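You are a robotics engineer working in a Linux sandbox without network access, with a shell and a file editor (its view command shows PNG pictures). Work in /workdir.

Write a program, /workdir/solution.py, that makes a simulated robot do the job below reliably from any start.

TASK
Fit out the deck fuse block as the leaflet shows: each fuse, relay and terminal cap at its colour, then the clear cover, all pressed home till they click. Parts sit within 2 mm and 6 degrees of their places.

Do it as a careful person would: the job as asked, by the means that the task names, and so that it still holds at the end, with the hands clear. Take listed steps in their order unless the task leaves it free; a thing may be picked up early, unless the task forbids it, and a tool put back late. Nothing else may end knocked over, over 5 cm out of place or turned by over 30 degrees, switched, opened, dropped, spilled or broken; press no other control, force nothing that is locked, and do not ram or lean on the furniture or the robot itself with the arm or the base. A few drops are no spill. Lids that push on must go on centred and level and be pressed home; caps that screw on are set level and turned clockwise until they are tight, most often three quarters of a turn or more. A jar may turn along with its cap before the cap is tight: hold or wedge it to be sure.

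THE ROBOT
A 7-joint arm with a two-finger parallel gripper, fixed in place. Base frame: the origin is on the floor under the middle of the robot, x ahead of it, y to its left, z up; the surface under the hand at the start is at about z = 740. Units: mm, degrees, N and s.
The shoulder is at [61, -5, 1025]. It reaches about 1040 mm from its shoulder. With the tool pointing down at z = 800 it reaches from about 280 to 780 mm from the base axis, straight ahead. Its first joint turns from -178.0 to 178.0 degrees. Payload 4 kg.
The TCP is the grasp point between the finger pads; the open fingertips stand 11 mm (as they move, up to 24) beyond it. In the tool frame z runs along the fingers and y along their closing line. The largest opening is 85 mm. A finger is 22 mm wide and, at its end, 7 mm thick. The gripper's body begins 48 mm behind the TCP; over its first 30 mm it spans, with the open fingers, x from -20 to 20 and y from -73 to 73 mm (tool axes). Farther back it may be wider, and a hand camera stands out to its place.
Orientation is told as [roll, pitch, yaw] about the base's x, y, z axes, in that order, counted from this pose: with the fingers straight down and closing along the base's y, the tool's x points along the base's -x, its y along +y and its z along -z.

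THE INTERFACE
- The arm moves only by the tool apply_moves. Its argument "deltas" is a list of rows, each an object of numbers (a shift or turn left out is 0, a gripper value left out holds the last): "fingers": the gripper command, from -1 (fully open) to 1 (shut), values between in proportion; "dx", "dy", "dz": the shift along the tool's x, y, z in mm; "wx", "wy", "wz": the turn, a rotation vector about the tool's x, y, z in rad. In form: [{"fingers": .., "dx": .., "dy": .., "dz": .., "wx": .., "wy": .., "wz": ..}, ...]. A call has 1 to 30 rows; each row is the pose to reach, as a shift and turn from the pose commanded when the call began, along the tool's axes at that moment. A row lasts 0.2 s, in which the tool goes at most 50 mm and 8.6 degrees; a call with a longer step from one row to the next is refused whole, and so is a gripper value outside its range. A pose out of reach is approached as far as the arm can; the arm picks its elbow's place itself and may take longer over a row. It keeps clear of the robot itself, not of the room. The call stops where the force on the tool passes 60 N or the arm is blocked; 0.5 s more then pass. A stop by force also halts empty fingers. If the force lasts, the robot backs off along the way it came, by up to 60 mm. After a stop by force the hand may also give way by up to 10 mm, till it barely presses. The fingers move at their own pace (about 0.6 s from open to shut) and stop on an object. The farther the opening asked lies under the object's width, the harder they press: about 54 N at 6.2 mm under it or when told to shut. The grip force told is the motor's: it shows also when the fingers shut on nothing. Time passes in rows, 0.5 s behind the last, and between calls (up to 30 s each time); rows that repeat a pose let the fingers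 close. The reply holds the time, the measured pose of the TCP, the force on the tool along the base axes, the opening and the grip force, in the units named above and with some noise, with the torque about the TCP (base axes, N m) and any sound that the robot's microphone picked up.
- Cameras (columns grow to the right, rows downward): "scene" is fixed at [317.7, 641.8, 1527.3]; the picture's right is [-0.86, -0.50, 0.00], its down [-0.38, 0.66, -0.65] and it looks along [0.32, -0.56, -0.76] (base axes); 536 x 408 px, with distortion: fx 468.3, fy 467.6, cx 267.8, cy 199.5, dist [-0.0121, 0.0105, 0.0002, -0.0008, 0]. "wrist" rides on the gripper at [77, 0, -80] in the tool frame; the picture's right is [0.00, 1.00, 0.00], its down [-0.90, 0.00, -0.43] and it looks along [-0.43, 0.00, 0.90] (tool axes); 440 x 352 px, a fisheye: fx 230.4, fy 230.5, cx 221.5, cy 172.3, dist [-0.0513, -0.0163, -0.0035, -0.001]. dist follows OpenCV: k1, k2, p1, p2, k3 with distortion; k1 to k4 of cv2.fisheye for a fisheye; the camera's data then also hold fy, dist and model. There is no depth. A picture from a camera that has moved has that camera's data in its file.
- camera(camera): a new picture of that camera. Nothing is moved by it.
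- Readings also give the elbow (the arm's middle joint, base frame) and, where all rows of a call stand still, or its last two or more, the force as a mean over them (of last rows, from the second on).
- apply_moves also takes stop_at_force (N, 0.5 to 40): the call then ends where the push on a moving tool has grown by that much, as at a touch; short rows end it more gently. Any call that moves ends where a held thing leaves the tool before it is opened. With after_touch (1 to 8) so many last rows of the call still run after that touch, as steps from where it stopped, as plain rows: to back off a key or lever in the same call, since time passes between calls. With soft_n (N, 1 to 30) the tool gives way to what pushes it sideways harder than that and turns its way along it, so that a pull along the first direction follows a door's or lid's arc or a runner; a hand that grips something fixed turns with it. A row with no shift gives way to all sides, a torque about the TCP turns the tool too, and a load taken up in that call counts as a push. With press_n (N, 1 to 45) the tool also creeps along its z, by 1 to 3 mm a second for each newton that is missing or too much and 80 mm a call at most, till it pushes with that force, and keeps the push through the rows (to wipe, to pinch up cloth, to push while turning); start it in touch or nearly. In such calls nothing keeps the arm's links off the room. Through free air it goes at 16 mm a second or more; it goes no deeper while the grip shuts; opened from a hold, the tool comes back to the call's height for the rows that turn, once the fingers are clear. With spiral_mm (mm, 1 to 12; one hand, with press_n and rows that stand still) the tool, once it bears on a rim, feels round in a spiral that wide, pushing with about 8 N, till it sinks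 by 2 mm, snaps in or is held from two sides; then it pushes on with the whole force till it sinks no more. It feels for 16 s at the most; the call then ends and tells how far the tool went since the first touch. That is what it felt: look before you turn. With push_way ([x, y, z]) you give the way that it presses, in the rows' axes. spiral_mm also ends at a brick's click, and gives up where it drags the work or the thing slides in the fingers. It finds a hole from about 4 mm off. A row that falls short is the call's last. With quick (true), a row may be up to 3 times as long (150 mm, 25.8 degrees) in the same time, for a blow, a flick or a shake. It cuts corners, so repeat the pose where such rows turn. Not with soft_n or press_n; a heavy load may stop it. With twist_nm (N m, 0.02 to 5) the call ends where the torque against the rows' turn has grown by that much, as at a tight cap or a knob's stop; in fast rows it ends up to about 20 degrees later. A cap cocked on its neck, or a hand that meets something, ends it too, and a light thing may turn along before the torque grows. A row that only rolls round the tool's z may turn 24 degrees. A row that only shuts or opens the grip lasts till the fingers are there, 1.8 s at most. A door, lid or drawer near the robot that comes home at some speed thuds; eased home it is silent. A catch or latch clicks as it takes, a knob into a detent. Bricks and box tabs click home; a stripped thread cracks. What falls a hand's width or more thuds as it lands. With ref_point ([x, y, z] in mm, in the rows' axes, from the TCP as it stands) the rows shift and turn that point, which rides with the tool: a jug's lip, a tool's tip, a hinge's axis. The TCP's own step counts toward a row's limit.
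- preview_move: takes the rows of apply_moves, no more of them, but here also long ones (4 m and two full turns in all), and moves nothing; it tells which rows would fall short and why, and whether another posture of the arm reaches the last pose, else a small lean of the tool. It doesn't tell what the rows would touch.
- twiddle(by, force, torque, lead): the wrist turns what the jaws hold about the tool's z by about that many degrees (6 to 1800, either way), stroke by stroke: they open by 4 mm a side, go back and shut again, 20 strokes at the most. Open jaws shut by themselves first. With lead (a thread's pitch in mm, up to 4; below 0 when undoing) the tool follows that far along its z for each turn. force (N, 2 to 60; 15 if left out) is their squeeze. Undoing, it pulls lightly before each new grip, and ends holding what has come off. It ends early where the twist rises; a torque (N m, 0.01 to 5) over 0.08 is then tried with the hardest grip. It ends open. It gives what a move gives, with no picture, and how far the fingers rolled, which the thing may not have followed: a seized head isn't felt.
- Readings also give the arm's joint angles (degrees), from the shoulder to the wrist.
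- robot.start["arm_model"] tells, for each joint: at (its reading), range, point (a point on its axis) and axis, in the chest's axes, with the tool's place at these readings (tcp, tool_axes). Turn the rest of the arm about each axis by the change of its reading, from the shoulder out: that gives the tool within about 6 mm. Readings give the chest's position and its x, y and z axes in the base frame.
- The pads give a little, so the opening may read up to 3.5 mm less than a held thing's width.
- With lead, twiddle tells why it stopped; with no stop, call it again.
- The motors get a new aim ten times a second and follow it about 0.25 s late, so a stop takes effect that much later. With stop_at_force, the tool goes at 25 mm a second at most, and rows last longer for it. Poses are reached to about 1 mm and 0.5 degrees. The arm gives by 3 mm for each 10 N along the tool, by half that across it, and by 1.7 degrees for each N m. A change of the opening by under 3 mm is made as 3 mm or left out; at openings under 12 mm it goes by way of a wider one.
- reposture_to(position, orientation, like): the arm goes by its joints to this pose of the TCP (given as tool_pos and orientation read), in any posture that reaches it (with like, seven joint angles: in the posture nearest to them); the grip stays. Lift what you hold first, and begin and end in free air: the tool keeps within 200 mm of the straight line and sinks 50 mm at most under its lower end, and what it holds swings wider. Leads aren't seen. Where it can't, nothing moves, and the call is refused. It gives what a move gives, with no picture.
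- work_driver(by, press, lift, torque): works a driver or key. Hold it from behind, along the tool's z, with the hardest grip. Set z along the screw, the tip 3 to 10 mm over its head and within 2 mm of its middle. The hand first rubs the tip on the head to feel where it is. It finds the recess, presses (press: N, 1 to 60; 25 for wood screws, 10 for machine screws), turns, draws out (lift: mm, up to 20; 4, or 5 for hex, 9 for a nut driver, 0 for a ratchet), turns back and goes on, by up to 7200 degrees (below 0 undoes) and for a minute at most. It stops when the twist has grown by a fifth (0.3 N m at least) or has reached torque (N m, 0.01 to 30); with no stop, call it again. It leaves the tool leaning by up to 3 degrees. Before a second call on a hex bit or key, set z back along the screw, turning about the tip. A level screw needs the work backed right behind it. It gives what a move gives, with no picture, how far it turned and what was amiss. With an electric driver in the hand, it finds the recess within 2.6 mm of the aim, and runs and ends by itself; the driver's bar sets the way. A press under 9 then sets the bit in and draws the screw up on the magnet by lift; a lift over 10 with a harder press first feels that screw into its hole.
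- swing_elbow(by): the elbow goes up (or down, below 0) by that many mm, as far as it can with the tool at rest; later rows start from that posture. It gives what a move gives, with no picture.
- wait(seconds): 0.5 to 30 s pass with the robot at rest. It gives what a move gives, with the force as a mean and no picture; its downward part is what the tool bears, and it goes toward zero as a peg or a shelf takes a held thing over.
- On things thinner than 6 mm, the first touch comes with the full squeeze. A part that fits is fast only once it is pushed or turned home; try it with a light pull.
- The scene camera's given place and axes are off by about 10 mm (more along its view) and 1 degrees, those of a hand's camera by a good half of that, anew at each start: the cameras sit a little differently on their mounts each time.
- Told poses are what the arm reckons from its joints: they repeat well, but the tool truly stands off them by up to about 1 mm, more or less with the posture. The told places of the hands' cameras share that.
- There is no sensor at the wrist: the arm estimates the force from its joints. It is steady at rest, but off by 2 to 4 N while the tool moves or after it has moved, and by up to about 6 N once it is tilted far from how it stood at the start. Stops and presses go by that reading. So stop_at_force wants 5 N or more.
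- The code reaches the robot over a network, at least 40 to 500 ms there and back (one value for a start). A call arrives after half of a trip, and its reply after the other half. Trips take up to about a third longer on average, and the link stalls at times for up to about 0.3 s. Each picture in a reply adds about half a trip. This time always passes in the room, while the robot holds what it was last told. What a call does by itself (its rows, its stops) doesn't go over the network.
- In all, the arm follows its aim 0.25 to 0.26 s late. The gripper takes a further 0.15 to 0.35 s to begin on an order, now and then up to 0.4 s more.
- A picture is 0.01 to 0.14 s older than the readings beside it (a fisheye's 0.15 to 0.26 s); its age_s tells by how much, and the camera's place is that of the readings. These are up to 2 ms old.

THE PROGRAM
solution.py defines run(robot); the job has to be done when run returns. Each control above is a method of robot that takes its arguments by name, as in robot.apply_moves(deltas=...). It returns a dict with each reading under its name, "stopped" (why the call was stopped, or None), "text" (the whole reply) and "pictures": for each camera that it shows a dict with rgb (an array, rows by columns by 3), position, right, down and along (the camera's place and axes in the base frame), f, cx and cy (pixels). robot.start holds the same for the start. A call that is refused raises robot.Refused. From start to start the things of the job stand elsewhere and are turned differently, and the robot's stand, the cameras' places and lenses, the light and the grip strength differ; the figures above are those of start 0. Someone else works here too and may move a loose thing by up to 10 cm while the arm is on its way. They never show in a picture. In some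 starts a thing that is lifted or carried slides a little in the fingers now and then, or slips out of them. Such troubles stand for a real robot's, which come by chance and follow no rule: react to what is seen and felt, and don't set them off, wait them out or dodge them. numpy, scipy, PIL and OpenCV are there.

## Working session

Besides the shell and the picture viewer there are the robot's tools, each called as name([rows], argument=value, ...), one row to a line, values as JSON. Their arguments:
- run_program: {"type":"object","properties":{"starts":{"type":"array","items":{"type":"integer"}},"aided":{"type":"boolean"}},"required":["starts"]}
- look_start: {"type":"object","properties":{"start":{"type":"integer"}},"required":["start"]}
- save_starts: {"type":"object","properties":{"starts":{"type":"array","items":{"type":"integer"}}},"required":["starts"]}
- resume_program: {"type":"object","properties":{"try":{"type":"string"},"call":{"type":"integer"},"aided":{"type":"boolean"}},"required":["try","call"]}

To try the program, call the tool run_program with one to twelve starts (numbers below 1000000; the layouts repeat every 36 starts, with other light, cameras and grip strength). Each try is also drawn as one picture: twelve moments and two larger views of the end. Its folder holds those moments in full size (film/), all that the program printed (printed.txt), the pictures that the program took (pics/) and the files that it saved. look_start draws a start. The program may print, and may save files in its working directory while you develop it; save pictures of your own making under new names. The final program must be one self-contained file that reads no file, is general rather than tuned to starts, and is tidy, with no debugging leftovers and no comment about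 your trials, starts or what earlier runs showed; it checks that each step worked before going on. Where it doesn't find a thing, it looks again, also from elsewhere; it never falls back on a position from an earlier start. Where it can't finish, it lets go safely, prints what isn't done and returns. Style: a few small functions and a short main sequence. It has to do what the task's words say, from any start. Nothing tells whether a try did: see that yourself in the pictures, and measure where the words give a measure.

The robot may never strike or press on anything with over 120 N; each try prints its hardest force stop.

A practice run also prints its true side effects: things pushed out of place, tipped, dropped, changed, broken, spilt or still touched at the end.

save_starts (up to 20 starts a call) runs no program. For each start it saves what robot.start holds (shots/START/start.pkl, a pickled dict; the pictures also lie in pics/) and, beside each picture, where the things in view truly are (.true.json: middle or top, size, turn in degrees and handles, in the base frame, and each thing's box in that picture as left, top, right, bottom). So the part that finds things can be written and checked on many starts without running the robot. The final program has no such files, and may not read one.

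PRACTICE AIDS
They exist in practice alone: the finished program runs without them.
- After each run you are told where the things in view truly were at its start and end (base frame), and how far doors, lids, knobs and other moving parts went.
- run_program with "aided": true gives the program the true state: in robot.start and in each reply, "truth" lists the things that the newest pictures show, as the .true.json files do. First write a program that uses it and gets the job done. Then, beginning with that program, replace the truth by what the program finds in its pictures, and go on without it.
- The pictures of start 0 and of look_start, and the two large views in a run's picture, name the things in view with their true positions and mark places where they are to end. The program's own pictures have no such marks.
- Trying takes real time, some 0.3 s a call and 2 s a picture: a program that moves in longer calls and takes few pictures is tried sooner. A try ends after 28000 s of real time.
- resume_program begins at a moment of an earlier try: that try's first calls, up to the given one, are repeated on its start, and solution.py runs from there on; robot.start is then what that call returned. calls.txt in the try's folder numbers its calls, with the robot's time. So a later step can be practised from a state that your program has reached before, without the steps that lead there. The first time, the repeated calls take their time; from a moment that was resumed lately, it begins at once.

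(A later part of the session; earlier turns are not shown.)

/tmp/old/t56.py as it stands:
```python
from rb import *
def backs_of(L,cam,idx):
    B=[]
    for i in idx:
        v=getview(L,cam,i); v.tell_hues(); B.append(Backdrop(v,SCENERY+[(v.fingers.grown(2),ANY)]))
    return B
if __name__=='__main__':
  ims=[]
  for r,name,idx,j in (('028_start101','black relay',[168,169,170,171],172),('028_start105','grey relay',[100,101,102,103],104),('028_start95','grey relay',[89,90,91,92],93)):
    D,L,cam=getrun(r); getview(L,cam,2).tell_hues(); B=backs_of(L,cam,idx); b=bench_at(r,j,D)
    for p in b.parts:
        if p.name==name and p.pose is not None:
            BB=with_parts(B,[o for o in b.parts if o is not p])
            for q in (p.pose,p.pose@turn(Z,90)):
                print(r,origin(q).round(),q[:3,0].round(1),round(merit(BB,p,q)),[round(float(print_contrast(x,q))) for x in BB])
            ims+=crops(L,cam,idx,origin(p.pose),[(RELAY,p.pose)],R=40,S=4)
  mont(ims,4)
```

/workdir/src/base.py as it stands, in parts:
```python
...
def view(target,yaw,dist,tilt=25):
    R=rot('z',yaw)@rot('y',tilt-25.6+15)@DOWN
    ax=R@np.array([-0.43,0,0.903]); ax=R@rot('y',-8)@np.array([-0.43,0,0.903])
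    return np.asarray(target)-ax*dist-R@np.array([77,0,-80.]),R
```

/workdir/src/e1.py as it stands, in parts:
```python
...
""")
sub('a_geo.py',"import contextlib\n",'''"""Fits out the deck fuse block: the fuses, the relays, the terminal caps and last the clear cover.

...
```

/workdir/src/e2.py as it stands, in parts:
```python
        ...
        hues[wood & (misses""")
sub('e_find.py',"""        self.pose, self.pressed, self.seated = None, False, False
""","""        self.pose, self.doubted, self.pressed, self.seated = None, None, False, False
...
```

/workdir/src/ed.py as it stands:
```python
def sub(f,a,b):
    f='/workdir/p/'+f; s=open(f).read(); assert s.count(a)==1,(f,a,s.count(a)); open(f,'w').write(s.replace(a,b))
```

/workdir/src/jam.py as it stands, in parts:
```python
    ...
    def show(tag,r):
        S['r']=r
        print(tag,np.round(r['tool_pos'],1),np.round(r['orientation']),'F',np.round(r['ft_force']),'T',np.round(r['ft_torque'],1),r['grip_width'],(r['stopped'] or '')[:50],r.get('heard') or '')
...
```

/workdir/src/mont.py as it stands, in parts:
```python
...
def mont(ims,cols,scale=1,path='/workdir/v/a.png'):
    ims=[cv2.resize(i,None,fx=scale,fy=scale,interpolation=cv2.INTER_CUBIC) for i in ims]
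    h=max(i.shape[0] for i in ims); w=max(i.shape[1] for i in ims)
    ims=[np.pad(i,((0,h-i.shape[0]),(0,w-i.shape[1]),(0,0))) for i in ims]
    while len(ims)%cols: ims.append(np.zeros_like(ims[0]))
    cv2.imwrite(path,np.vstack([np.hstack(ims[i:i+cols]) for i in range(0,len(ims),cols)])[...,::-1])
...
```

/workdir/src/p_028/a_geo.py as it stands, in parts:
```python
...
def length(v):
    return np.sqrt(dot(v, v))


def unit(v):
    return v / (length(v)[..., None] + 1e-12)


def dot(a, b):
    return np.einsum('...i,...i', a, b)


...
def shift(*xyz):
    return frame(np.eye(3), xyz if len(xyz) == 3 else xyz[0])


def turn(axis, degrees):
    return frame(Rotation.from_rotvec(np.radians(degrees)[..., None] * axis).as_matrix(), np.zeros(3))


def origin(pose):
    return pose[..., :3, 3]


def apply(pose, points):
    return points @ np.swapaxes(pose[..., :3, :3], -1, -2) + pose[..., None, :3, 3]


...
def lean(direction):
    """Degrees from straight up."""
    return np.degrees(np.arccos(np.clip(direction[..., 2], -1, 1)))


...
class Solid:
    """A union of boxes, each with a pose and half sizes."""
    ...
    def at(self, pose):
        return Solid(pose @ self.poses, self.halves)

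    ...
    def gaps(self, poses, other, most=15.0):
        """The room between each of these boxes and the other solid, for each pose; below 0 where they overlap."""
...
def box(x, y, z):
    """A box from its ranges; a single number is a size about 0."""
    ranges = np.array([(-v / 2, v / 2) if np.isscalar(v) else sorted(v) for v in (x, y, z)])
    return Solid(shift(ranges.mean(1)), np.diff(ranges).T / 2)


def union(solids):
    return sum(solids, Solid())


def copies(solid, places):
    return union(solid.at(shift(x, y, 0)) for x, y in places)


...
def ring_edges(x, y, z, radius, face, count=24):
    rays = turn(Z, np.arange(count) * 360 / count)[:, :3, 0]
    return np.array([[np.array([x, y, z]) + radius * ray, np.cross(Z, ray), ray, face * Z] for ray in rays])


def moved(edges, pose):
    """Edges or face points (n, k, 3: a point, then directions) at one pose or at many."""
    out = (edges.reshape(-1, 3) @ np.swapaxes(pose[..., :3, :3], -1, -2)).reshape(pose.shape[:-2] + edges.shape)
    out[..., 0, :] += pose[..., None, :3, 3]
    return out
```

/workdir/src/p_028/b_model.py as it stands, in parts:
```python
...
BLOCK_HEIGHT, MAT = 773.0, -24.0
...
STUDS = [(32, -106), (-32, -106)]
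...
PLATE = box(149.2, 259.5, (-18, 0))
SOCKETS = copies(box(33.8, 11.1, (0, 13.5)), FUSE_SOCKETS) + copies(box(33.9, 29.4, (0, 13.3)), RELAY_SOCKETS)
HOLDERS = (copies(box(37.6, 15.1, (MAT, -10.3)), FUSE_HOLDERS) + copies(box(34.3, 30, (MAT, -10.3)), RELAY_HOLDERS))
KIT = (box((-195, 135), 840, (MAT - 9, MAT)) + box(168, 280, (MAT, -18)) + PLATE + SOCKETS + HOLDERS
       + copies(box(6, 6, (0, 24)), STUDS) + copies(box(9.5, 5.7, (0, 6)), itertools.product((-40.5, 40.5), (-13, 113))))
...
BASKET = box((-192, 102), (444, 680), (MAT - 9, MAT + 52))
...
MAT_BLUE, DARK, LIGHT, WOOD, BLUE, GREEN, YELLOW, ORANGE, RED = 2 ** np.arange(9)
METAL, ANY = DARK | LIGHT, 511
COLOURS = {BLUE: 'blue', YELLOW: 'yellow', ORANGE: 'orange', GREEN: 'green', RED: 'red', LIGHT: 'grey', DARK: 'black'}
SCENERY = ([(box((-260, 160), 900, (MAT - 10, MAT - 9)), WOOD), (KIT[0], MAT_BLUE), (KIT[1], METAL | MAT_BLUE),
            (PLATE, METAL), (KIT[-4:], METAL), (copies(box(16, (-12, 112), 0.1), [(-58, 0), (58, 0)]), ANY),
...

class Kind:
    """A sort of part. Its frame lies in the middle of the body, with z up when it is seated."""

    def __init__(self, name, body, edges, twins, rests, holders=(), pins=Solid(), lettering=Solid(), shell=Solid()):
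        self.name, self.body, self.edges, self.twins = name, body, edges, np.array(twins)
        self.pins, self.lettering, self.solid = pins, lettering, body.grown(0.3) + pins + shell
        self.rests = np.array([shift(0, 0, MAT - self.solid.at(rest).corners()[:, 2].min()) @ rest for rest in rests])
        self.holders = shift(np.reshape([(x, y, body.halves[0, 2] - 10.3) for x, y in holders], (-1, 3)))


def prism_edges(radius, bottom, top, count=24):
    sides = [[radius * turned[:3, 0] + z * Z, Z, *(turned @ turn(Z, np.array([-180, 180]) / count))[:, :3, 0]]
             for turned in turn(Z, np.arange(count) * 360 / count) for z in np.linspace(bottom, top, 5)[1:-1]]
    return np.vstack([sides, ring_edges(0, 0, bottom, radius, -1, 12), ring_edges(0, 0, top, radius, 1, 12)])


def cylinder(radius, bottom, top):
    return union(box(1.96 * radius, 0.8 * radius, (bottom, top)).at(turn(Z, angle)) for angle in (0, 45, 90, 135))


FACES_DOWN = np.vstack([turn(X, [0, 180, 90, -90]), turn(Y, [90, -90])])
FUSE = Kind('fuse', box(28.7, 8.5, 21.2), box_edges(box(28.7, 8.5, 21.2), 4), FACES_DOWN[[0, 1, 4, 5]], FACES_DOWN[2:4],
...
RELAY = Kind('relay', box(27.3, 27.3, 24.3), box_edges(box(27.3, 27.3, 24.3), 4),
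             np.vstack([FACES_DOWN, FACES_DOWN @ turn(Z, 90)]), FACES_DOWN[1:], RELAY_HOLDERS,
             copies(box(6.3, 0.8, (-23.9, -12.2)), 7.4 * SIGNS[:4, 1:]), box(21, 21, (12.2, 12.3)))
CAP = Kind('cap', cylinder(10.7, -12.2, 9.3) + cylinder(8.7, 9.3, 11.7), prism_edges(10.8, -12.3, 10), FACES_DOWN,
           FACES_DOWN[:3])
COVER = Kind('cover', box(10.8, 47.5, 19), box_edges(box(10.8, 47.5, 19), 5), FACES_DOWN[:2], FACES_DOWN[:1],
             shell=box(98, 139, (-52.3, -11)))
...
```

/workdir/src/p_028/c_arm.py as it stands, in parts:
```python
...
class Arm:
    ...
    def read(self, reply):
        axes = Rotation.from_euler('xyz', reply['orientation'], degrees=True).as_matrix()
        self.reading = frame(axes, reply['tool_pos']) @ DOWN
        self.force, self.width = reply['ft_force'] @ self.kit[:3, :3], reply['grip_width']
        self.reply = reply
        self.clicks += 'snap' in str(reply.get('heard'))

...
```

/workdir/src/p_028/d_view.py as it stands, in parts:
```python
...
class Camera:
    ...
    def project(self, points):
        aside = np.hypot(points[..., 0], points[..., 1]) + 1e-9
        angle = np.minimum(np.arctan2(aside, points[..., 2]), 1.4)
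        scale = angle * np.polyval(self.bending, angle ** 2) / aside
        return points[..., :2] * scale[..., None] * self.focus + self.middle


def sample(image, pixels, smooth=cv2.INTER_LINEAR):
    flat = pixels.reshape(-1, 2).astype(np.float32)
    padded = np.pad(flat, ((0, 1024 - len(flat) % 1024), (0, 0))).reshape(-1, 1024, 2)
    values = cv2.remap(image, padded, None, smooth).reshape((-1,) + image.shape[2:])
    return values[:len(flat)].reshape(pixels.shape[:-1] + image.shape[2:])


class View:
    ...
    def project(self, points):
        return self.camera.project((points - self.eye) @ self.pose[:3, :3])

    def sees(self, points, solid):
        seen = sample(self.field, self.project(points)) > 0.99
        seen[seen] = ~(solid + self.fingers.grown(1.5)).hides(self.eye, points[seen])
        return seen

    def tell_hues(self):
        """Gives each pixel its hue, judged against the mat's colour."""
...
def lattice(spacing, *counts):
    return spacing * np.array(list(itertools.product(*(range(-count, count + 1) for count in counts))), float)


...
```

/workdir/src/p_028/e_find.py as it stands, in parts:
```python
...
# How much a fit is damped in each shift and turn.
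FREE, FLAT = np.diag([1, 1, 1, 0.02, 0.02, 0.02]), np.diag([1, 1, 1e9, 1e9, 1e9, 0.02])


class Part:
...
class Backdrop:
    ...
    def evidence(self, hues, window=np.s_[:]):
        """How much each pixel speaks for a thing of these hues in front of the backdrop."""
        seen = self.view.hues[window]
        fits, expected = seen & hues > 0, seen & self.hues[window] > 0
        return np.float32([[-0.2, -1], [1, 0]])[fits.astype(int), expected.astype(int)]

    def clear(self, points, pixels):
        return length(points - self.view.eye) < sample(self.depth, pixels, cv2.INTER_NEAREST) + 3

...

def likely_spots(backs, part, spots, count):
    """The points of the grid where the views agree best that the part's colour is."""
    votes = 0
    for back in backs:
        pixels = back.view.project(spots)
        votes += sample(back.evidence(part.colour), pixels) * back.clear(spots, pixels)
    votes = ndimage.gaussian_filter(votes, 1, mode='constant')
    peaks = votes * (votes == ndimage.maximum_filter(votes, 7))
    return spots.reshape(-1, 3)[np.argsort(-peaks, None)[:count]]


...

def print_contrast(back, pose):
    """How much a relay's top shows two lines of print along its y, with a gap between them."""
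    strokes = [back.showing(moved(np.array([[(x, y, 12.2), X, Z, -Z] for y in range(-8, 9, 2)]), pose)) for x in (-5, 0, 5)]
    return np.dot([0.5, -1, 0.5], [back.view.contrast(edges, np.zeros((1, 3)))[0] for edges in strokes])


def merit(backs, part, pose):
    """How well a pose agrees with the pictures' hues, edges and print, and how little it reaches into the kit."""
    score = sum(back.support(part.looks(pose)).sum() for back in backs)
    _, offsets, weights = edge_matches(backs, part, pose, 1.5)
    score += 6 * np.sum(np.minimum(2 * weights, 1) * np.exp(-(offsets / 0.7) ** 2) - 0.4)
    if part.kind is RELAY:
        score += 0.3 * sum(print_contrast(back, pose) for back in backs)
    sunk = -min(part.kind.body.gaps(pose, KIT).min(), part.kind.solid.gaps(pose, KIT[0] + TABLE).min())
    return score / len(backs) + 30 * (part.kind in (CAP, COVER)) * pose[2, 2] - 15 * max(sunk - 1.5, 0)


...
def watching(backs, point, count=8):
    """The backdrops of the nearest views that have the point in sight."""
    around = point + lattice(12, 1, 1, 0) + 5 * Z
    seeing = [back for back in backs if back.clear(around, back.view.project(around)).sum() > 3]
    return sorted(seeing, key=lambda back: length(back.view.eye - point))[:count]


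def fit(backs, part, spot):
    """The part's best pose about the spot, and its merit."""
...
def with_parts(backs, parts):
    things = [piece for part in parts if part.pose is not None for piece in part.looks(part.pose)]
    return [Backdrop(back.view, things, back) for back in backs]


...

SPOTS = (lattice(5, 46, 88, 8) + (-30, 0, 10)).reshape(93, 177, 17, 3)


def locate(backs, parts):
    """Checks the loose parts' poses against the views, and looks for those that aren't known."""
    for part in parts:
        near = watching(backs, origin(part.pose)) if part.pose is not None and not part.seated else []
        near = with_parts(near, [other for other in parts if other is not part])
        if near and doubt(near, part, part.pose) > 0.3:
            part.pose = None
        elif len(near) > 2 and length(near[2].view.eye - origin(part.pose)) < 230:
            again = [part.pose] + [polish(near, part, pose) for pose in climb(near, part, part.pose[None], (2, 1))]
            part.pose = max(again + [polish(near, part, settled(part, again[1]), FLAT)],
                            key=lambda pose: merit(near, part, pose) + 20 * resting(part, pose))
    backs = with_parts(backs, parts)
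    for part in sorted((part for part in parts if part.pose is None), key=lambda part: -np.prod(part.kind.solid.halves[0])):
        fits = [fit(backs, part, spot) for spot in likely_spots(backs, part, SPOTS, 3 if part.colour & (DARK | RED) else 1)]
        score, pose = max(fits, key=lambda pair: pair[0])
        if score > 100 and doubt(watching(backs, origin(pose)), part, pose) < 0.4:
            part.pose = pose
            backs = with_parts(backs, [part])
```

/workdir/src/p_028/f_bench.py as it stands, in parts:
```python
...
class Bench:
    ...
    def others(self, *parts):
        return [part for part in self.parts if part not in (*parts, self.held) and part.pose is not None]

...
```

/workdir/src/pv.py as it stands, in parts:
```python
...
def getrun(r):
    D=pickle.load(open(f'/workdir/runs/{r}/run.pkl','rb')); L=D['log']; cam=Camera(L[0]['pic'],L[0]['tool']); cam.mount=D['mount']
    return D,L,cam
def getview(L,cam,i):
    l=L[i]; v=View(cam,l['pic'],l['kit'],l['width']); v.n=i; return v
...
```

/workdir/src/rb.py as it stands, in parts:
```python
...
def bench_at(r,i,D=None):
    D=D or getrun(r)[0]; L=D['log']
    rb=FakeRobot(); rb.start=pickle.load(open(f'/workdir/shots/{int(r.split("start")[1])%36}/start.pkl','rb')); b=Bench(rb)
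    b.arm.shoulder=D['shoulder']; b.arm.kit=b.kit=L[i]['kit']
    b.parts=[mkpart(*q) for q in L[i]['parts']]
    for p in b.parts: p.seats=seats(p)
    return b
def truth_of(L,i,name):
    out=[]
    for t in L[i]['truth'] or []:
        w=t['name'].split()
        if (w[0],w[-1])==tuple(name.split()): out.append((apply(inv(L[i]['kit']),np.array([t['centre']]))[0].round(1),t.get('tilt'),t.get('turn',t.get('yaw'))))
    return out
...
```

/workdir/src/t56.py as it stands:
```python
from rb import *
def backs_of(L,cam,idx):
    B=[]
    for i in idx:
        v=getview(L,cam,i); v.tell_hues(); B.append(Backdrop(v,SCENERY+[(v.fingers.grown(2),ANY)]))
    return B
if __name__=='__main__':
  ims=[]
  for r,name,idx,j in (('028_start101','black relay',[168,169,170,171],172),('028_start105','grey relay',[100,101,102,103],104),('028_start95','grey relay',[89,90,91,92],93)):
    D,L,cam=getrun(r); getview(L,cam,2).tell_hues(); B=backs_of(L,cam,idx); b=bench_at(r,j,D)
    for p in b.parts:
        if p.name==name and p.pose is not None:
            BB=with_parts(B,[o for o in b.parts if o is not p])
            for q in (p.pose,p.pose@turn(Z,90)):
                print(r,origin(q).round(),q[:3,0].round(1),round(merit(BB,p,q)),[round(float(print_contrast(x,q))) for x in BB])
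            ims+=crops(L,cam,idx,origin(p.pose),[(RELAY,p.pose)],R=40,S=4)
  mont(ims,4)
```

View /workdir/v/a.png

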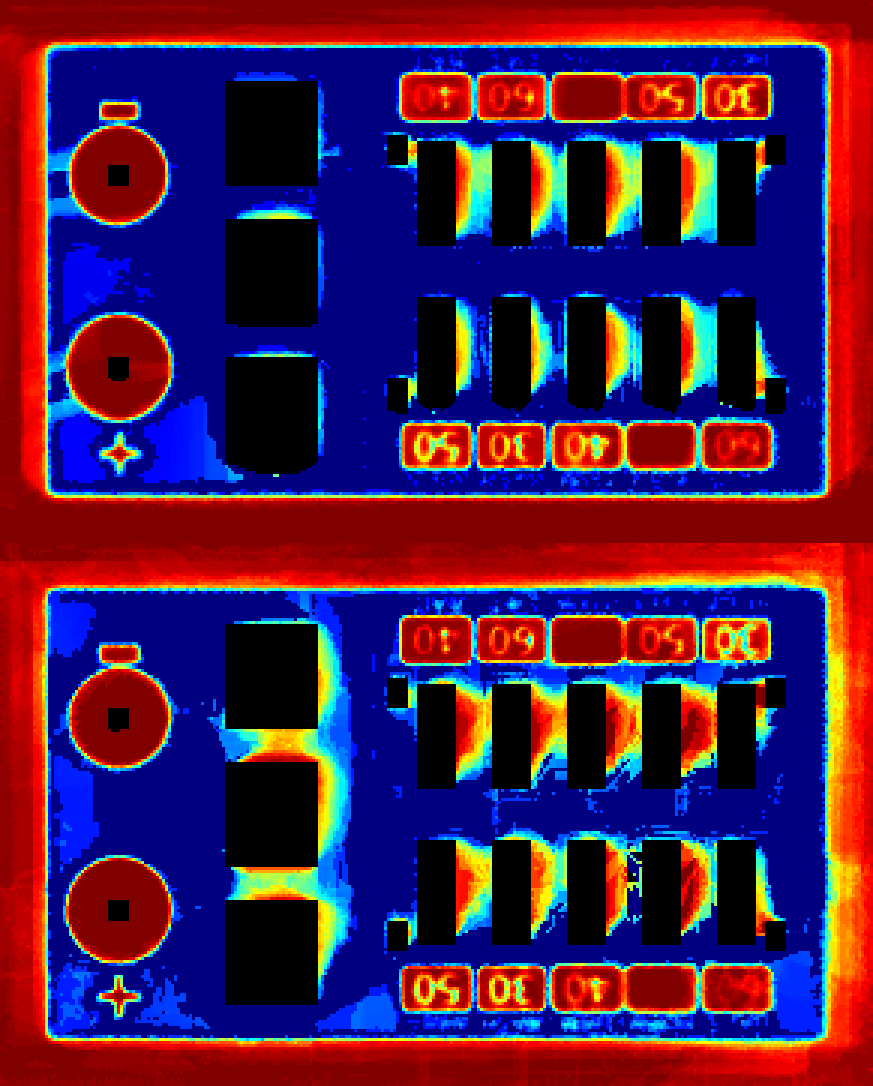

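```bash
cd /workdir/src; cat > /tmp/e.py <<'E'
from ed import sub
s=open('/workdir/p/b_model.py').read()
a=s.index("SCENERY = ("); b=s.index("class Kind:")
new='''SHADOWS = copies(box(36, (-8, 110), 0.1), [(-26, 0), (26, 0)]) + box(128, (-71, -34), 0.1)
# The hues that each piece of the scene may show.
SCENERY = ([(box((-260, 160), 900, (MAT - 10, MAT - 9)), WOOD), (box((160, 500), 900, (MAT - 10, MAT - 9)), WOOD | LIGHT),
            (KIT[0], MAT_BLUE), (copies(box(44, (180, 346), (MAT, MAT + 0.1)), [(-115, 0), (-45, 0)]), MAT_BLUE | DARK),
            (KIT[1], METAL | MAT_BLUE), (PLATE, METAL), (box(146, 256, 0.05), LIGHT), (SHADOWS + KIT[-4:], METAL),
            (copies(box(16, (-12, 112), 0.1), [(-58, 0), (58, 0)]), ANY), (BASKET, ANY),
            (box((-175, 90), (443, 444), (MAT, MAT + 50)), LIGHT)]
           + [(solid.at(shift(x, y, 0)), hues) for x, y in STUDS for solid, hues in
              ((cylinder(17.5, 0, 0.1), DARK | RED), (cylinder(12, 0, 4.5), DARK), (box(5, 5, (0, 24)), WOOD | YELLOW))]
           + [(SOCKETS[i], METAL if i == 11 else DARK) for i in range(13)] + [(HOLDERS[i], WOOD) for i in range(13)])


'''
s=s[:a]+new+s[b:]
cyl='''def cylinder(radius, bottom, top):
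    return union(box(1.96 * radius, 0.8 * radius, (bottom, top)).at(turn(Z, angle)) for angle in (0, 45, 90, 135))


'''
a=s.index("def prism_edges"); b=s.index("def cylinder"); prism=s[a:b]
assert cyl in s
s=s.replace(cyl,'').replace(prism,''); open('/workdir/p/b_model.py','w').write(s)
sub('a_geo.py','def union(solids):',cyl+'def union(solids):')
sub('a_geo.py','def moved(edges',prism+'def moved(edges')
sub('e_find.py','part.kind.body.gaps(pose, KIT).min()','part.kind.body.gaps(pose, KIT[:-6]).min()')
sub('e_find.py','''def likely_spots(backs, part, spots, count):
    """The points of the grid where the views agree best that the part's colour is."""''','''def likely_spots(backs, part):
    """The three spots where the views agree best that the part's colour is."""''')
sub('e_find.py','''        pixels = back.view.project(spots)
        votes += sample(back.evidence(part.colour), pixels) * back.clear(spots, pixels)''','''        pixels = back.view.project(SPOTS)
        votes += sample(back.evidence(part.colour), pixels) * back.clear(SPOTS, pixels)''')
sub('e_find.py','''    return spots.reshape(-1, 3)[np.argsort(-peaks, None)[:count]]''','''    return SPOTS.reshape(-1, 3)[np.argsort(-peaks, None)[:3]]''')
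sub('e_find.py','''SPOTS = (lattice(5, 46, 88, 8) + (-30, 0, 10)).reshape(93, 177, 17, 3)


''','')
sub('e_find.py','''np.diag([1, 1, 1e9, 1e9, 1e9, 0.02])
''','''np.diag([1, 1, 1e9, 1e9, 1e9, 0.02])
SPOTS = (lattice(5, 46, 88, 8) + (-30, 0, 10)).reshape(93, 177, 17, 3)
''')
sub('e_find.py','''        fits = [fit(backs, part, spot) for spot in likely_spots(backs, part, SPOTS, 3 if part.colour & (DARK | RED) else 1)]
        score, pose = max(fits, key=lambda pair: pair[0])
''','''        score, pose = max((fit(backs, part, spot) for spot in likely_spots(backs, part)), key=lambda pair: pair[0])
''')
E
PYTHONPATH=. python /tmp/e.py; cat > t60.py <<'E'
from t56 import *
# unwarped faces: relay tops (seated ones), cap ends
u=np.arange(-14,14.1,0.5); G=np.stack(np.meshgrid(u,u,indexing='ij'),-1)
def face(v,pose,z): return sample(v.rgb,v.project(apply(pose,np.dstack([G,np.full(G.shape[:2],z)]).reshape(-1,3)).reshape(len(u),len(u),3)),cv2.INTER_CUBIC)
ims=[]
for r in ('027_start108','027_start114','027_start119'):
    D,L,cam=getrun(r); V=[getview(L,cam,i) for i in range(7,27)]
    for n,q,_ in L[28]['parts']:
        if n.endswith('relay') and q is not None:
            W=sorted([v for v in V if dot(unit(v.eye-origin(q)),q[:3,2])>0.5 and v.sees(apply(q,np.array([[0,0,13.]])),KIT)[0]],key=lambda v:length(v.eye-origin(q)))[:3]
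            if W: ims.append(np.mean([face(v,q,12.3) for v in W],0))
for r,name,idx,j in (('028_start106','black cap',range(139,143),143),('028_start106','black cap',range(147,151),151),('028_start106','red cap',range(7,27),28),('028_start106','black cap',range(7,27),28)):
    D,L,cam=getrun(r); V=[getview(L,cam,i) for i in idx]
    for n,q,_ in L[j]['parts']:
        if n==name and q is not None:
            print(r,name,origin(q).round(),q[:3,2],truth_of(L,j,name))
            W=sorted([v for v in V if v.sees(origin(q)[None]+14*Z,KIT)[0]],key=lambda v:length(v.eye-origin(q)))[:3]
            ims+=[face(v,shift(origin(q)),12.) *2 for v in W]
mont([np.clip(i,0,255).astype(np.uint8) for i in ims],7,2.5)
E
OMP_NUM_THREADS=1 python t60.py && echo ok
```

```text
028_start106 black cap [ -32. -106.   18.] [0. 0. 1.] [(array([ -32.1, -105.7,   19.4]), 0, 0.0)]
028_start106 black cap [ -32. -106.   18.] [0. 0. 1.] [(array([ -31.9, -105.7,   19.4]), 0, 0.0)]
028_start106 red cap [ -80. -198.  -12.] [0. 0. 1.] [(array([ -80.3, -197.1,  -12.3]), 0, 29.0)]
028_start106 black cap [ -70. -283.  -12.] [0. 0. 1.] [(array([ -70.4, -282.2,  -12.3]), 0, 144.0)]
ok
```

View /workdir/v/a.png

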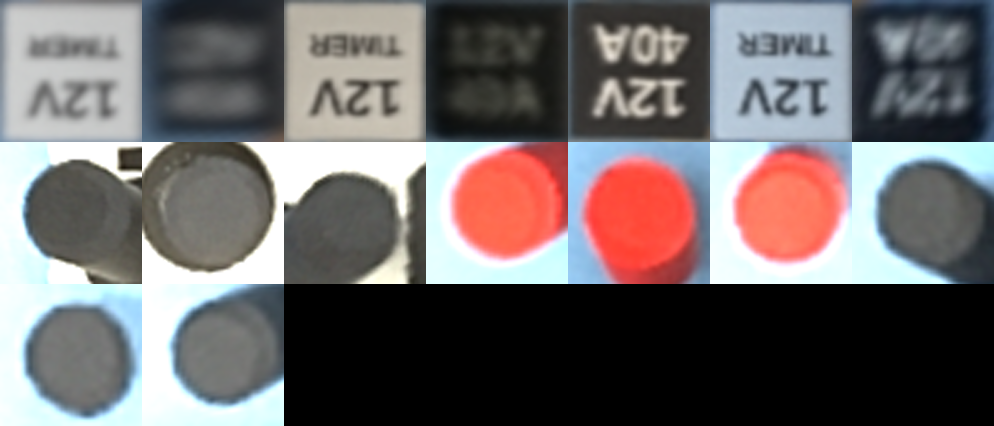

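```bash
cd /workdir; grep -nE "^==|TROUBLE|DROP|missing" runs/028_start106/dev.txt | tail -32 | cut -c1-150
```

```text
630:== red cap [-145.   39.   -9.] st 0 cost 2 w 22 4.5 sl 0 0 [  32. -106.   18.] t 2556 pic 231
649:TROUBLE the red cap doesn't go in
653:missing [] 2659
655:== red cap [-144.   40.   -9.] st 0 cost 2 w 22 4.5 sl 0 0 [  32. -106.   18.] t 2659 pic 239
674:TROUBLE the red cap doesn't go in
678:missing [] 2765
680:== red cap [-144.   39.   -9.] st 0 cost 2 w 22 4.5 sl 1 0 [  32. -106.   18.] t 2765 pic 247
699:TROUBLE the red cap doesn't go in
703:missing [] 2870
705:== red cap [-144.   39.   -9.] st 0 cost 2 w 22 4.5 sl 1 0 [  32. -106.   18.] t 2870 pic 255
724:TROUBLE the red cap doesn't go in
728:missing [] 2977
730:== red cap [-145.   39.   -9.] st 0 cost 2 w 22 4.5 sl 1 0 [  32. -106.   18.] t 2977 pic 263
749:TROUBLE the red cap doesn't go in
753:missing [] 3087
755:== red cap [-146.   40.  -10.] st 0 cost 2 w 22 4.5 sl 1 0 [  32. -106.   18.] t 3087 pic 271
774:TROUBLE the red cap doesn't go in
778:missing [] 3190
780:== red cap [-145.   39.   -9.] st 0 cost 2 w 22 4.5 sl 1 0 [  32. -106.   18.] t 3190 pic 279
799:TROUBLE the red cap doesn't go in
803:missing [] 3296
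805:== red cap [-146.   41.   -9.] st 0 cost 2 w 22 4.5 sl 1 0 [  32. -106.   18.] t 3296 pic 287
824:TROUBLE the red cap doesn't go in
828:missing [] 3404
830:== red cap [-145.   39.   -9.] st 0 cost 2 w 22 4.5 sl 1 0 [  32. -106.   18.] t 3404 pic 295
849:TROUBLE the red cap doesn't go in
853:missing [] 3510
855:== red cap [-145.   39.   -9.] st 0 cost 2 w 22 4.5 sl 1 0 [  32. -106.   18.] t 3510 pic 303
874:TROUBLE the red cap doesn't go in
878:missing [] 3614
880:== red cap [-146.   39.   -9.] st 0 cost 2 w 22 4.5 sl 1 0 [  32. -106.   18.] t 3614 pic 311
899:TROUBLE the red cap doesn't go in
```

```bash
cd /workdir/src; cat > t60.py <<'E'
from t56 import *
u=np.arange(-14,14.1,0.5); G=np.stack(np.meshgrid(u,u,indexing='ij'),-1)
def face(v,pose,z): return sample(v.rgb,v.project(apply(pose,np.dstack([G,np.full(G.shape[:2],z)]).reshape(-1,3)).reshape(len(u),len(u),3)),cv2.INTER_CUBIC)
ims=[]
for r,name,idx,j in (('028_start106','red cap',range(139,143),143),('028_start106','red cap',range(147,151),151),('028_start106','red cap',range(155,159),159)):
    D,L,cam=getrun(r); V=[getview(L,cam,i) for i in idx]
    for n,q,_ in L[j]['parts']:
        if n==name and q is not None:
            c=truth_of(L,j,name); print(r,name,origin(q).round(1),q[:3,2],c)
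            W=sorted([v for v in V if v.sees(origin(q)[None]+14*Z,KIT)[0]],key=lambda v:length(v.eye-origin(q)))[:4]
            ims+=[face(v,shift(*origin(q)[:2],-24),24.5)  for v in W]
mont([np.clip(i,0,255).astype(np.uint8) for i in ims],6,2.5)
E
OMP_NUM_THREADS=1 python t60.py && echo ok; grep -nE "^==|TROUBLE|DROP|missing" ../runs/028_start164/dev.txt | grep -A40 "black cap" | head -34 | cut -c1-130
```

```text
028_start106 red cap [   3.4 -179.2   -8.9] [0.   0.01 1.  ] [(array([   2.8, -178.8,  -11.6]), 180, 150.0)]
028_start106 red cap [-144.9  109.9   -9.6] [0.01 0.01 1.  ] [(array([-144.8,  110.3,  -11.6]), 180, 6.0)]
028_start106 red cap [-145.8   39.5   -9.4] [ 0.01 -0.01  1.  ] [(array([-146. ,   39.5,  -11.7]), 180, -48.0)]
ok
349:== black cap [-146. -254.  -12.] st 0 cost 2 w 22 4.5 sl 0 0 [ -32. -106.   18.] t 1321 pic 123
354:DROP black cap 3 10 [ -83. -184.   66.] 0.0
355:TROUBLE test drop
356:missing [] 1360
358:== black cap [ -81. -181.  -12.] st 0 cost 2 w 22 4.5 sl 0 0 [ -32. -106.   18.] t 1360 pic 128
363:DROP black cap 16 21 [ -37. -114.   84.] 0.0
364:TROUBLE test drop
365:missing [] 1397
367:== black cap [ -49. -176.  -13.] st 2 cost 22 w 22 4.5 sl 0 0 [-145.   40.  -13.] t 1397 pic 133
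374:TROUBLE there is no room to take the black cap
375:missing [] 1445
377:== black cap [-145.   40.  -13.] st 2 cost 17 w 22 4.5 sl 45 45 [-145.   40.  -12.] t 1445 pic 140
385:== black cap [-145.   41.  -12.] st 0 cost 2 w 22 4.5 sl 0 0 [ -32. -106.   18.] t 1471 pic 143
396:== red cap [-128. -168.  -12.] st 0 cost 2 w 22 4.5 sl 15 15 [  32. -106.   18.] t 1510 pic 145
401:DROP red cap 2 30 [-117. -164.   47.] 0.0
402:TROUBLE test drop
403:missing [] 1551
405:== red cap [-115. -163.  -12.] st 0 cost 2 w 22 4.5 sl 15 15 [  32. -106.   18.] t 1551 pic 150
410:DROP red cap 25 30 [ -14. -114.   99.] 0.0
411:TROUBLE test drop
412:missing [] 1595
414:== red cap [  22. -210.  -13.] st 2 cost 25 w 22 4.5 sl 15 15 [-145.  110.  -13.] t 1595 pic 155
421:TROUBLE there is no room to take the red cap
422:missing [] 1642
423:TROUBLE there is no room to take the red cap
424:missing [] 1665
425:TROUBLE there is no room to take the red cap
426:missing [] 1686
428:== red cap [-144.  107.  -13.] st 2 cost 14 w 22 4.5 sl 45 45 [-145.   40.  -12.] t 1686 pic 170
436:== red cap [-145.   40.  -12.] st 0 cost 2 w 22 4.5 sl 15 15 [  32. -106.   18.] t 1720 pic 173
461:== clear cover [   3. -295.   28.] st 0 cost 4 w 48 4.5 sl 23 23 [ 0. 50. 52.] t 1774 pic 178
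466:DROP clear cover 2 11 [  23. -185.  128.] 0.0
467:TROUBLE test drop
468:missing [] 1822
```

View /workdir/v/a.png

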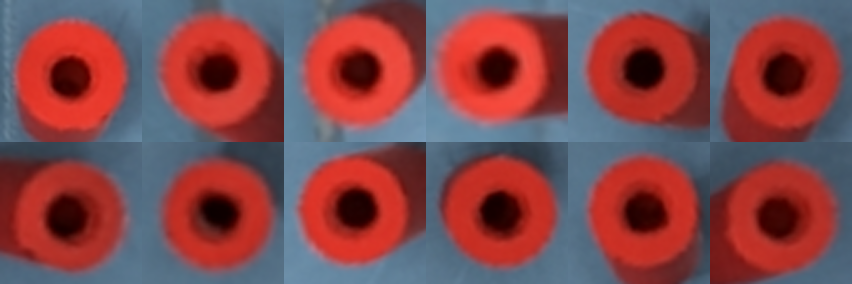

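```bash
cd /workdir/src; cat > /tmp/e.py <<'E'
from ed import sub
s=open('/workdir/p/e_find.py').read()
a=s.index("def print_contrast"); b=s.index("def merit")
s=s[:a]+'''def marking(backs, part, pose):
    """How clearly the views show the part's marks, in logs of brightness."""
    marks, shown = apply(pose, part.kind.marks), []
    outward = np.sign(part.kind.marks[0, 0, 2]) * pose[:3, 2]
    for back in backs:
        pixels = back.view.project(marks)
        if dot(outward, unit(back.view.eye - marks[0, 0])) > 0.3 and back.clear(marks, pixels).all():
            shown.append(np.log(sample(back.view.rgb, pixels).mean((1, 2)) + 8) @ (-1, 1))
    return np.sum(shown) / (len(shown) + 0.5) * (-1 if part.kind is RELAY and part.colour == DARK else 1)


'''+s[b:]
open('/workdir/p/e_find.py','w').write(s)
sub('e_find.py','''    if part.kind is RELAY:
        score += 0.3 * sum(print_contrast(back, pose) for back in backs)
''','')
sub('b_model.py','''    """A sort of part. Its frame lies in the middle of the body, with z up when it is seated."""

    def __init__(self, name, body, edges, twins, rests, holders=(), pins=Solid(), lettering=Solid(), shell=Solid()):
        self.name, self.body, self.edges, self.twins = name, body, edges, np.array(twins)
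''','''    """A sort of part. Its frame lies in the middle of the body, with z up when it is seated.

    Twins are turns that leave its outline much the same. Marks tell them apart: points in a relay's two lines of
    print or in a cap's bore, and as many points on the plain face beside those."""

    def __init__(self, name, body, edges, twins, rests, holders=(), pins=Solid(), lettering=Solid(), shell=Solid(),
                 marks=None):
        self.name, self.body, self.edges, self.twins, self.marks = name, body, edges, twins, marks
''')
sub('b_model.py','''box(21, 21, (12.2, 12.3)))''','''box(21, 21, (12.2, 12.3)),
             marks=np.array([[(side * x, y, 12.3) for side in (-1, 1) for y in range(-8, 9)] for x in (5, 0)]))''')
sub('b_model.py','''           FACES_DOWN[:3])''','''           FACES_DOWN[:3], marks=np.array([ring_edges(0, 0, -12.3, radius, -1)[:, 0] for radius in (2, 8)]))''')
E
PYTHONPATH=. python /tmp/e.py; cat > t61.py <<'E'
from t56 import *
for r in sys.argv[1:]:
    D,L,cam=getrun(r); getview(L,cam,2).tell_hues()
    j=next(i for i,l in enumerate(L) if any(q[1] is not None for q in l['parts']))
    B=backs_of(L,cam,range(7,j)); b=bench_at(r,j,D); o=[]
    for p in b.parts:
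        if p.kind in(RELAY,CAP) and p.pose is not None:
            BB=with_parts(watching(B,origin(p.pose)),[x for x in b.parts if x is not p])
            alt=p.pose@(turn(Z,90) if p.kind is RELAY else turn(X,180))
            o.append(f'{p.name[0]}{p.kind.name[0]}{lean(p.pose[:3,2]):.0f}:{marking(BB,p,p.pose):.2f}/{marking(BB,p,alt):.2f}'+(f'({merit(BB,p,p.pose)-merit(BB,p,alt):.0f})'))
    print(r[-3:],' '.join(o),flush=True)
E
export OMP_NUM_THREADS=1; R=($(ls ../runs/02[5-8]*/run.pkl | cut -d/ -f3)); (python t61.py ${R[@]:0:13} > o1.txt 2>&1 & python t61.py ${R[@]:13} > o2.txt 2>&1; wait); cat o1.txt o2.txt
```

```text
t58 gr1:0.27/-0.05(0) br90:-0.00/-0.00(67) br90:0.40/0.03(16) bc0:0.00/0.13(89) rc0:0.00/0.00(55)
t60 gr1:0.28/-0.05(0) br90:0.33/-0.00(30) br90:0.25/0.04(22) bc0:0.00/0.17(97) rc0:0.00/0.02(80)
t61 gr0:0.31/-0.07(0) br90:0.43/-0.03(15) bc0:0.00/0.18(118) rc0:0.00/0.00(72)
t62 gr1:0.27/-0.04(0) br90:0.43/-0.01(18) br90:0.43/-0.01(42) bc0:0.00/0.06(67) rc0:0.00/0.01(56)
t63 gr90:0.26/-0.03(39) br90:0.34/-0.02(47) br90:0.45/-0.03(19) bc0:0.00/0.09(75) rc0:0.00/-0.00(54)
t64 gr1:0.30/-0.08(0) br90:-0.00/-0.00(65) br90:0.42/0.02(37) bc0:0.00/0.01(78) rc0:0.00/-0.02(48)
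t66 gr1:0.33/-0.07(-0) br1:0.70/-0.08(-0) br0:0.67/-0.09(0) bc0:0.00/0.06(90) rc0:0.00/-0.00(80)
t68 gr1:0.31/-0.04(-0) br90:0.70/0.03(48) br90:0.36/-0.01(25) bc0:0.00/0.05(68) rc0:0.00/-0.02(50)
t76 gr0:0.29/-0.05(0) br90:0.38/-0.01(65) br90:-0.00/-0.00(20) bc0:0.00/0.15(102) rc0:0.00/0.01(68)
t79 gr90:0.17/0.00(47) br90:0.57/-0.03(38) br90:-0.00/-0.00(42) bc0:0.00/0.03(96) rc0:0.00/-0.03(66)
t85 gr1:0.36/-0.08(-0) br90:-0.00/-0.00(48) br90:0.58/-0.06(21) bc0:0.00/0.03(131) rc0:0.00/-0.02(89)
t87 gr1:0.31/-0.06(0) br1:0.67/-0.10(0) br90:0.55/-0.04(42) bc0:0.00/0.11(97) rc0:0.00/-0.00(95)
t88 gr90:0.14/-0.00(25) br2:0.58/-0.05(-0) br90:0.27/0.01(11) bc0:0.00/0.20(109) rc0:0.00/0.04(58)
t89 gr90:0.25/-0.01(79) br90:0.77/-0.02(51) br90:-0.00/-0.00(49) bc0:0.00/0.04(110) rc0:0.00/-0.03(90)
108 gr0:0.28/-0.04(-0) br90:-0.00/-0.00(65) br90:0.25/-0.01(25) bc0:0.00/0.10(84) rc0:0.00/-0.01(59)
110 gr1:0.26/-0.05(-0) br90:0.43/-0.04(43) br90:-0.00/-0.00(32) bc0:0.00/0.03(67) rc0:0.00/0.01(49)
114 gr0:0.32/-0.08(0) br90:0.49/0.01(31) br1:0.73/-0.06(0) bc0:0.00/0.07(96) rc0:0.00/-0.02(66)
116 gr1:0.31/-0.06(-0) br1:0.74/-0.05(0) br90:0.47/-0.02(32) bc0:0.00/0.08(88) rc0:0.00/0.00(63)
118 gr1:0.38/-0.13(-0) br90:0.36/0.02(78) br0:0.78/-0.06(-0) bc0:0.00/0.04(120) rc0:0.00/-0.02(91)
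119 gr1:0.31/-0.07(0) br90:-0.00/-0.00(45) br90:0.49/-0.01(48) bc0:0.00/0.08(104) rc0:0.00/-0.01(70)
126 gr1:0.34/-0.08(-0) br90:0.65/-0.06(46) br90:-0.00/-0.00(46) bc0:0.00/0.11(109) rc0:0.00/-0.01(70)
128 gr1:0.28/-0.06(0) br90:0.42/-0.01(46) br1:0.61/-0.07(0) bc0:0.00/0.11(84) rc0:0.00/0.02(63)
101 gr90:0.21/-0.05(58) br90:0.47/0.05(84) br90:-0.00/-0.00(37) bc0:0.00/0.13(123) rc0:0.00/0.01(94)
105 gr90:0.00/0.00(82) br90:-0.00/-0.00(42) br1:0.49/-0.00(0) bc0:0.00/0.15(97) rc0:0.00/0.04(70)
106 gr1:0.32/-0.10(0) br90:-0.05/-0.03(55) br90:-0.00/-0.00(30) bc0:0.00/0.08(103) rc0:0.00/-0.01(64)
164 gr1:0.29/-0.05(-0) br90:0.39/-0.08(54) br0:0.53/-0.02(0) bc0:0.00/0.08(68) rc0:0.00/-0.01(53)
t95 gr90:0.23/-0.04(49) br2:0.55/-0.03(0) br90:0.35/0.00(10) bc0:0.00/0.09(95) rc0:0.00/0.02(62)
```

```bash
cd /workdir/src; cat > /tmp/e.py <<'E'
from ed import sub
sub('e_find.py','''    return score / len(backs) + 30 * (part.kind in (CAP, COVER)) * pose[2, 2] - 15 * max(sunk - 1.5, 0)''','''    marked = 0 if part.kind.marks is None else marking(backs, part, pose)
    return score / len(backs) + 100 * marked + 30 * (part.kind in (CAP, COVER)) * pose[2, 2] - 15 * max(sunk - 1.5, 0)''')
sub('e_find.py',"hues, edges and print,","hues, edges and marks,")
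E
PYTHONPATH=. python /tmp/e.py; cat > t62.py <<'E'
from t56 import *
# re-locate at every survey after a drop; compare with the truth
def tr(L,idx,name):
    for i in idx[::-1]:
        t=truth_of(L,i,name)
        if t: return t
    return []
for r in sys.argv[1:]:
    D,L,cam=getrun(r); getview(L,cam,2).tell_hues(); seen=set()
    i=30
    while i<len(L)-4:
        miss=[k for k,q in enumerate(L[i]['parts']) if q[1] is None]
        if not miss: i+=1; continue
        idx=[]
        while i<len(L) and all(L[i]['parts'][k][1] is None for k in miss): idx.append(i); i+=1
        for k in miss:
            name=L[idx[0]]['parts'][k][0]; T=tr(L,idx[:4],name); key=(name,str([((t[0]/4).round()) for t in T]))
            if key in seen or sum(s[0]==name for s in seen)>4 or 'cover' in name: continue
            seen.add(key); b=bench_at(r,idx[0],D); p=b.parts[k]
            for use in (idx[:4],idx[4:24]):
                if p.pose is None and use: B=backs_of(L,cam,use); locate(B,b.parts)
            if p.pose is None: print(r[-3:],idx[0],len(idx),name,'NOT FOUND',T); continue
            c=apply(p.pose,mid(p.kind)[None])[0]; T=tr(L,idx,name) if not T else T
            t=min(T,key=lambda t:length(t[0]-c)) if T else (c*0,0,0)
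            BB=with_parts(watching(B,origin(p.pose)),b.others(p))
            print(r[-3:],idx[0],len(idx),name,c.round(),'err',(c-t[0]).round(1),'tilt',round(lean(p.pose[:3,2])),t[1],'x',p.pose[:3,0].round(1),'merit',round(merit(BB,p,p.pose)),'mark',p.kind.marks is not None and round(marking(BB,p,p.pose),2),flush=True)
E
export OMP_NUM_THREADS=1; (timeout 560 python t62.py 028_start95 028_start101 028_start164 > o1.txt 2>&1 & timeout 560 python t62.py 028_start105 028_start106 > o2.txt 2>&1; wait); cat o1.txt o2.txt | cut -c1-170
```

```text
t95 34 4 yellow fuse [-169.  166.  -19.] err [0.8 0.2 0.3] tilt 90 90 x [-0.6  0.8  0. ] merit 1069 mark False
t95 47 4 yellow fuse [-144.  103.  -19.] err [ 0.3  0.2 -0.1] tilt 90 90 x [-1. -0.  0.] merit 1152 mark False
t95 61 4 green fuse [-145.   34.  -19.] err [-0.1  0.6 -0. ] tilt 90 90 x [ 1.  0. -0.] merit 1266 mark False
t95 71 4 green fuse [-145.   45.  -19.] err [ 0.7 -0.3  0.2] tilt 90 90 x [-1. -0.  0.] merit 1421 mark False
t95 84 4 grey relay [ 88. 250. -10.] err [ 0.1  0.1 -0.4] tilt 90 90 x [-1.   0.2 -0. ] merit 2078 mark 0.2
t95 89 4 grey relay [ 67. 295.  -5.] err [ 0.5  0.2 -0.1] tilt 9 9 x [0.6 0.8 0. ] merit 2246 mark 0.29
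t95 101 4 black relay [ 23. 160. -10.] err [-0.1 11.4 -2.1] tilt 84 95 x [ 1. -0. -0.] merit 646 mark 0.52
t95 113 4 black relay [ 84. 330. -10.] err [ 3.5 11.  -0.1] tilt 90 90 x [ 0.  0. -1.] merit 855 mark 0.01
t95 124 4 black relay [-147.   46.  -11.] err [-0.5  0.2 -1.2] tilt 89 90 x [0. 0. 1.] merit 1396 mark 0.15
t95 133 4 black cap [ -50. -208.  -12.] err [ 0.6  0.5 -0.1] tilt 0 0 x [ 0.1 -1.   0. ] merit 703 mark 0.0
t95 138 529 black cap [ 15. -84.   9.] err [-0.3  1.8 -1.9] tilt 78 90 x [-0.   0.4 -0.9] merit 675 mark 0.0
101 52 4 green fuse [-99. 123. -17.] err [ 0.5  0.4 -0.7] tilt 83 83 x [-0.9  0.5 -0.2] merit 1487 mark False
101 65 4 green fuse [-142.   29.  -19.] err [0.4 0.7 0.5] tilt 90 90 x [-1.  0. -0.] merit 1342 mark False
101 78 4 grey relay [-122.   91.   -6.] err [0.4 0.6 0.1] tilt 180 180 x [-0.  1.  0.] merit 1652 mark 0.0
101 90 4 black relay [ 75. 158. -11.] err [ 0.9  0.2 -0.6] tilt 90 90 x [-0. -0. -1.] merit 1428 mark 0.33
101 95 4 black relay [-87. 155.  -3.] err [ 0.4 -0.3 -0.8] tilt 160 159 x [ 0.4 -0.8  0.3] merit 1443 mark -0.0
101 104 68 black relay [-146.  -36.  -11.] err [-0.2  0.5 -1.3] tilt 90 90 x [-0. -0. -1.] merit 1586 mark 0.34
101 176 13 black relay [-144.  106.  -10.] err [ 0.2 -0.  -0.2] tilt 90 90 x [-0.  0.  1.] merit 1501 mark 0.27
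164 33 4 blue fuse [-110.   75.   -8.] err [2.1 0.1 0.4] tilt 87 90 x [ 0.  0. -1.] merit 369 mark False
164 39 4 blue fuse [-144.  104.   -9.] err [ 0.5  0.3 -0.8] tilt 90 90 x [-0.  0. -1.] merit 410 mark False
164 51 4 yellow fuse [-146.   34.  -19.] err [0.2 0.3 0.3] tilt 90 90 x [-1.  0.  0.] merit 917 mark False
164 70 4 green fuse [-134.  116.  -19.] err [ 0.6 -0.2  1.2] tilt 90 90 x [ 0.5 -0.9 -0. ] merit 987 mark False
164 91 4 grey relay [25. 49. 42.] err [-0.1 -0.2  0.1] tilt 1 0 x [-1.   0.1 -0. ] merit 1008 mark 0.24
164 103 4 black relay [ 27. 148.  -8.] err [ 0.7 -0.5 -0. ] tilt 94 95 x [-1.   0.1  0. ] merit 1240 mark -0.0
164 112 4 black relay [-85. 325.  -1.] err [ 0.1 -0.3 -0.2] tilt 150 149 x [-0.  -1.  -0.1] merit 1162 mark -0.0
164 124 4 black cap [ -82. -182.  -12.] err [ 0.4 -0.  -0. ] tilt 0 0 x [-0.1 -1.   0. ] merit 588 mark 0.0
164 129 4 black cap [ -50. -177.  -13.] err [ 0.5 -0.  -0. ] tilt 90 90 x [-1.   0.3  0. ] merit 619 mark 0.0
164 136 4 black cap [-145.   42.  -13.] err [ 1.   1.6 -0.2] tilt 90 90 x [-1.  0.  0.] merit 588 mark 0.14
164 146 4 red cap [-115. -164.  -12.] err [ 1.   1.  -0.3] tilt 0 0 x [ 0. -1.  0.] merit 732 mark 0.0
164 151 4 red cap [  23. -213.  -13.] err [ 1.4  0.  -0.3] tilt 90 90 x [0.9 0.4 0. ] merit 665 mark 0.72
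164 158 12 red cap [-145.  106.  -11.] err [-0.2 -0.4  2.4] tilt 79 90 x [-0.4  0.2  0.9] merit 880 mark 0.7
105 51 4 orange fuse [-144.   35.  -19.] err [-0.1  1.3 -0.6] tilt 90 90 x [ 1.   0.2 -0. ] merit 982 mark False
105 68 4 green fuse [-146.   35.  -19.] err [-0.   0.6 -0.2] tilt 90 90 x [-1.  -0.1 -0. ] merit 1013 mark False
105 81 4 grey relay [-36. 166. -10.] err [-1.   0.6 -0.6] tilt 90 90 x [ 0.1 -1.  -0. ] merit 1552 mark 0.0
105 88 16 grey relay [-147.   39.   -6.] err [-1.7 -3.6  3.6] tilt 180 90 x [-0.1  1.  -0. ] merit 1412 mark 0.0
106 37 4 yellow fuse [-144.   34.  -19.] err [0.2 0.6 0.4] tilt 90 90 x [ 1.  0. -0.] merit 1110 mark False
106 66 4 red fuse [-21. 247. -11.] err [-0.8 -0.5  0.8] tilt 55 52 x [-1.   0.2  0.1] merit 1078 mark False
106 74 4 red fuse [-144.   33.  -19.] err [-0.1  0.4  0. ] tilt 90 90 x [1.  0.1 0. ] merit 1109 mark False
106 83 4 grey relay [ 60. 157.  -9.] err [-1.1 -0.   0.6] tilt 93 90 x [-0.  0. -1.] merit 1393 mark 0.0
106 89 4 grey relay [-145.   34.  -10.] err [-0.2  0.1 -0.4] tilt 90 90 x [0. 0. 1.] merit 1480 mark 0.18
106 98 4 black relay [-155.  112.  -10.] err [-0.1  0.2 -0.6] tilt 90 90 x [-1.  0. -0.] merit 1514 mark 0.4
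106 107 4 black relay [ 26. 292.  -4.] err [-0.6  0.5  0.7] tilt 91 90 x [ 0.   0.8 -0.5] merit 1562 mark -0.0
106 113 4 black relay [-136.  104.  -10.] err [-0.3 -0.6 -0.4] tilt 90 90 x [-1. -0.  0.] merit 1628 mark 0.52
106 122 4 black cap [ -67. -264.  -12.] err [ 0.4  0.2 -0.3] tilt 0 0 x [-0.1  1.  -0. ] merit 788 mark 0.0
106 127 4 black cap [ -57. -200.  -12.] err [-0.2  0.4 -0.2] tilt 0 0 x [ 0. -1.  0.] merit 749 mark 0.0
106 134 4 red cap [   1. -177.  -10.] err [ 0.4 -0.  -0.9] tilt 155 154 x [-1.  -0.   0.2] merit 939 mark 1.2
106 139 4 red cap [   3. -179.  -12.] err [ 0.1 -0.3 -0. ] tilt 180 180 x [0.9 0.4 0. ] merit 863 mark 1.23
106 147 4 red cap [-145.  110.  -12.] err [-0.   0.2  0.1] tilt 180 180 x [ 1.  -0.1 -0. ] merit 933 mark 1.36
106 155 4 red cap [-146.   40.  -12.] err [ 0.3  0.4 -0.2] tilt 180 180 x [ 0.5 -0.9  0. ] merit 1009 mark 1.31
106 163 4 red cap [-145.   40.  -12.] err [ 0.   0.2 -0.2] tilt 180 180 x [ 0.2 -1.   0. ] merit 974 mark 1.24
```

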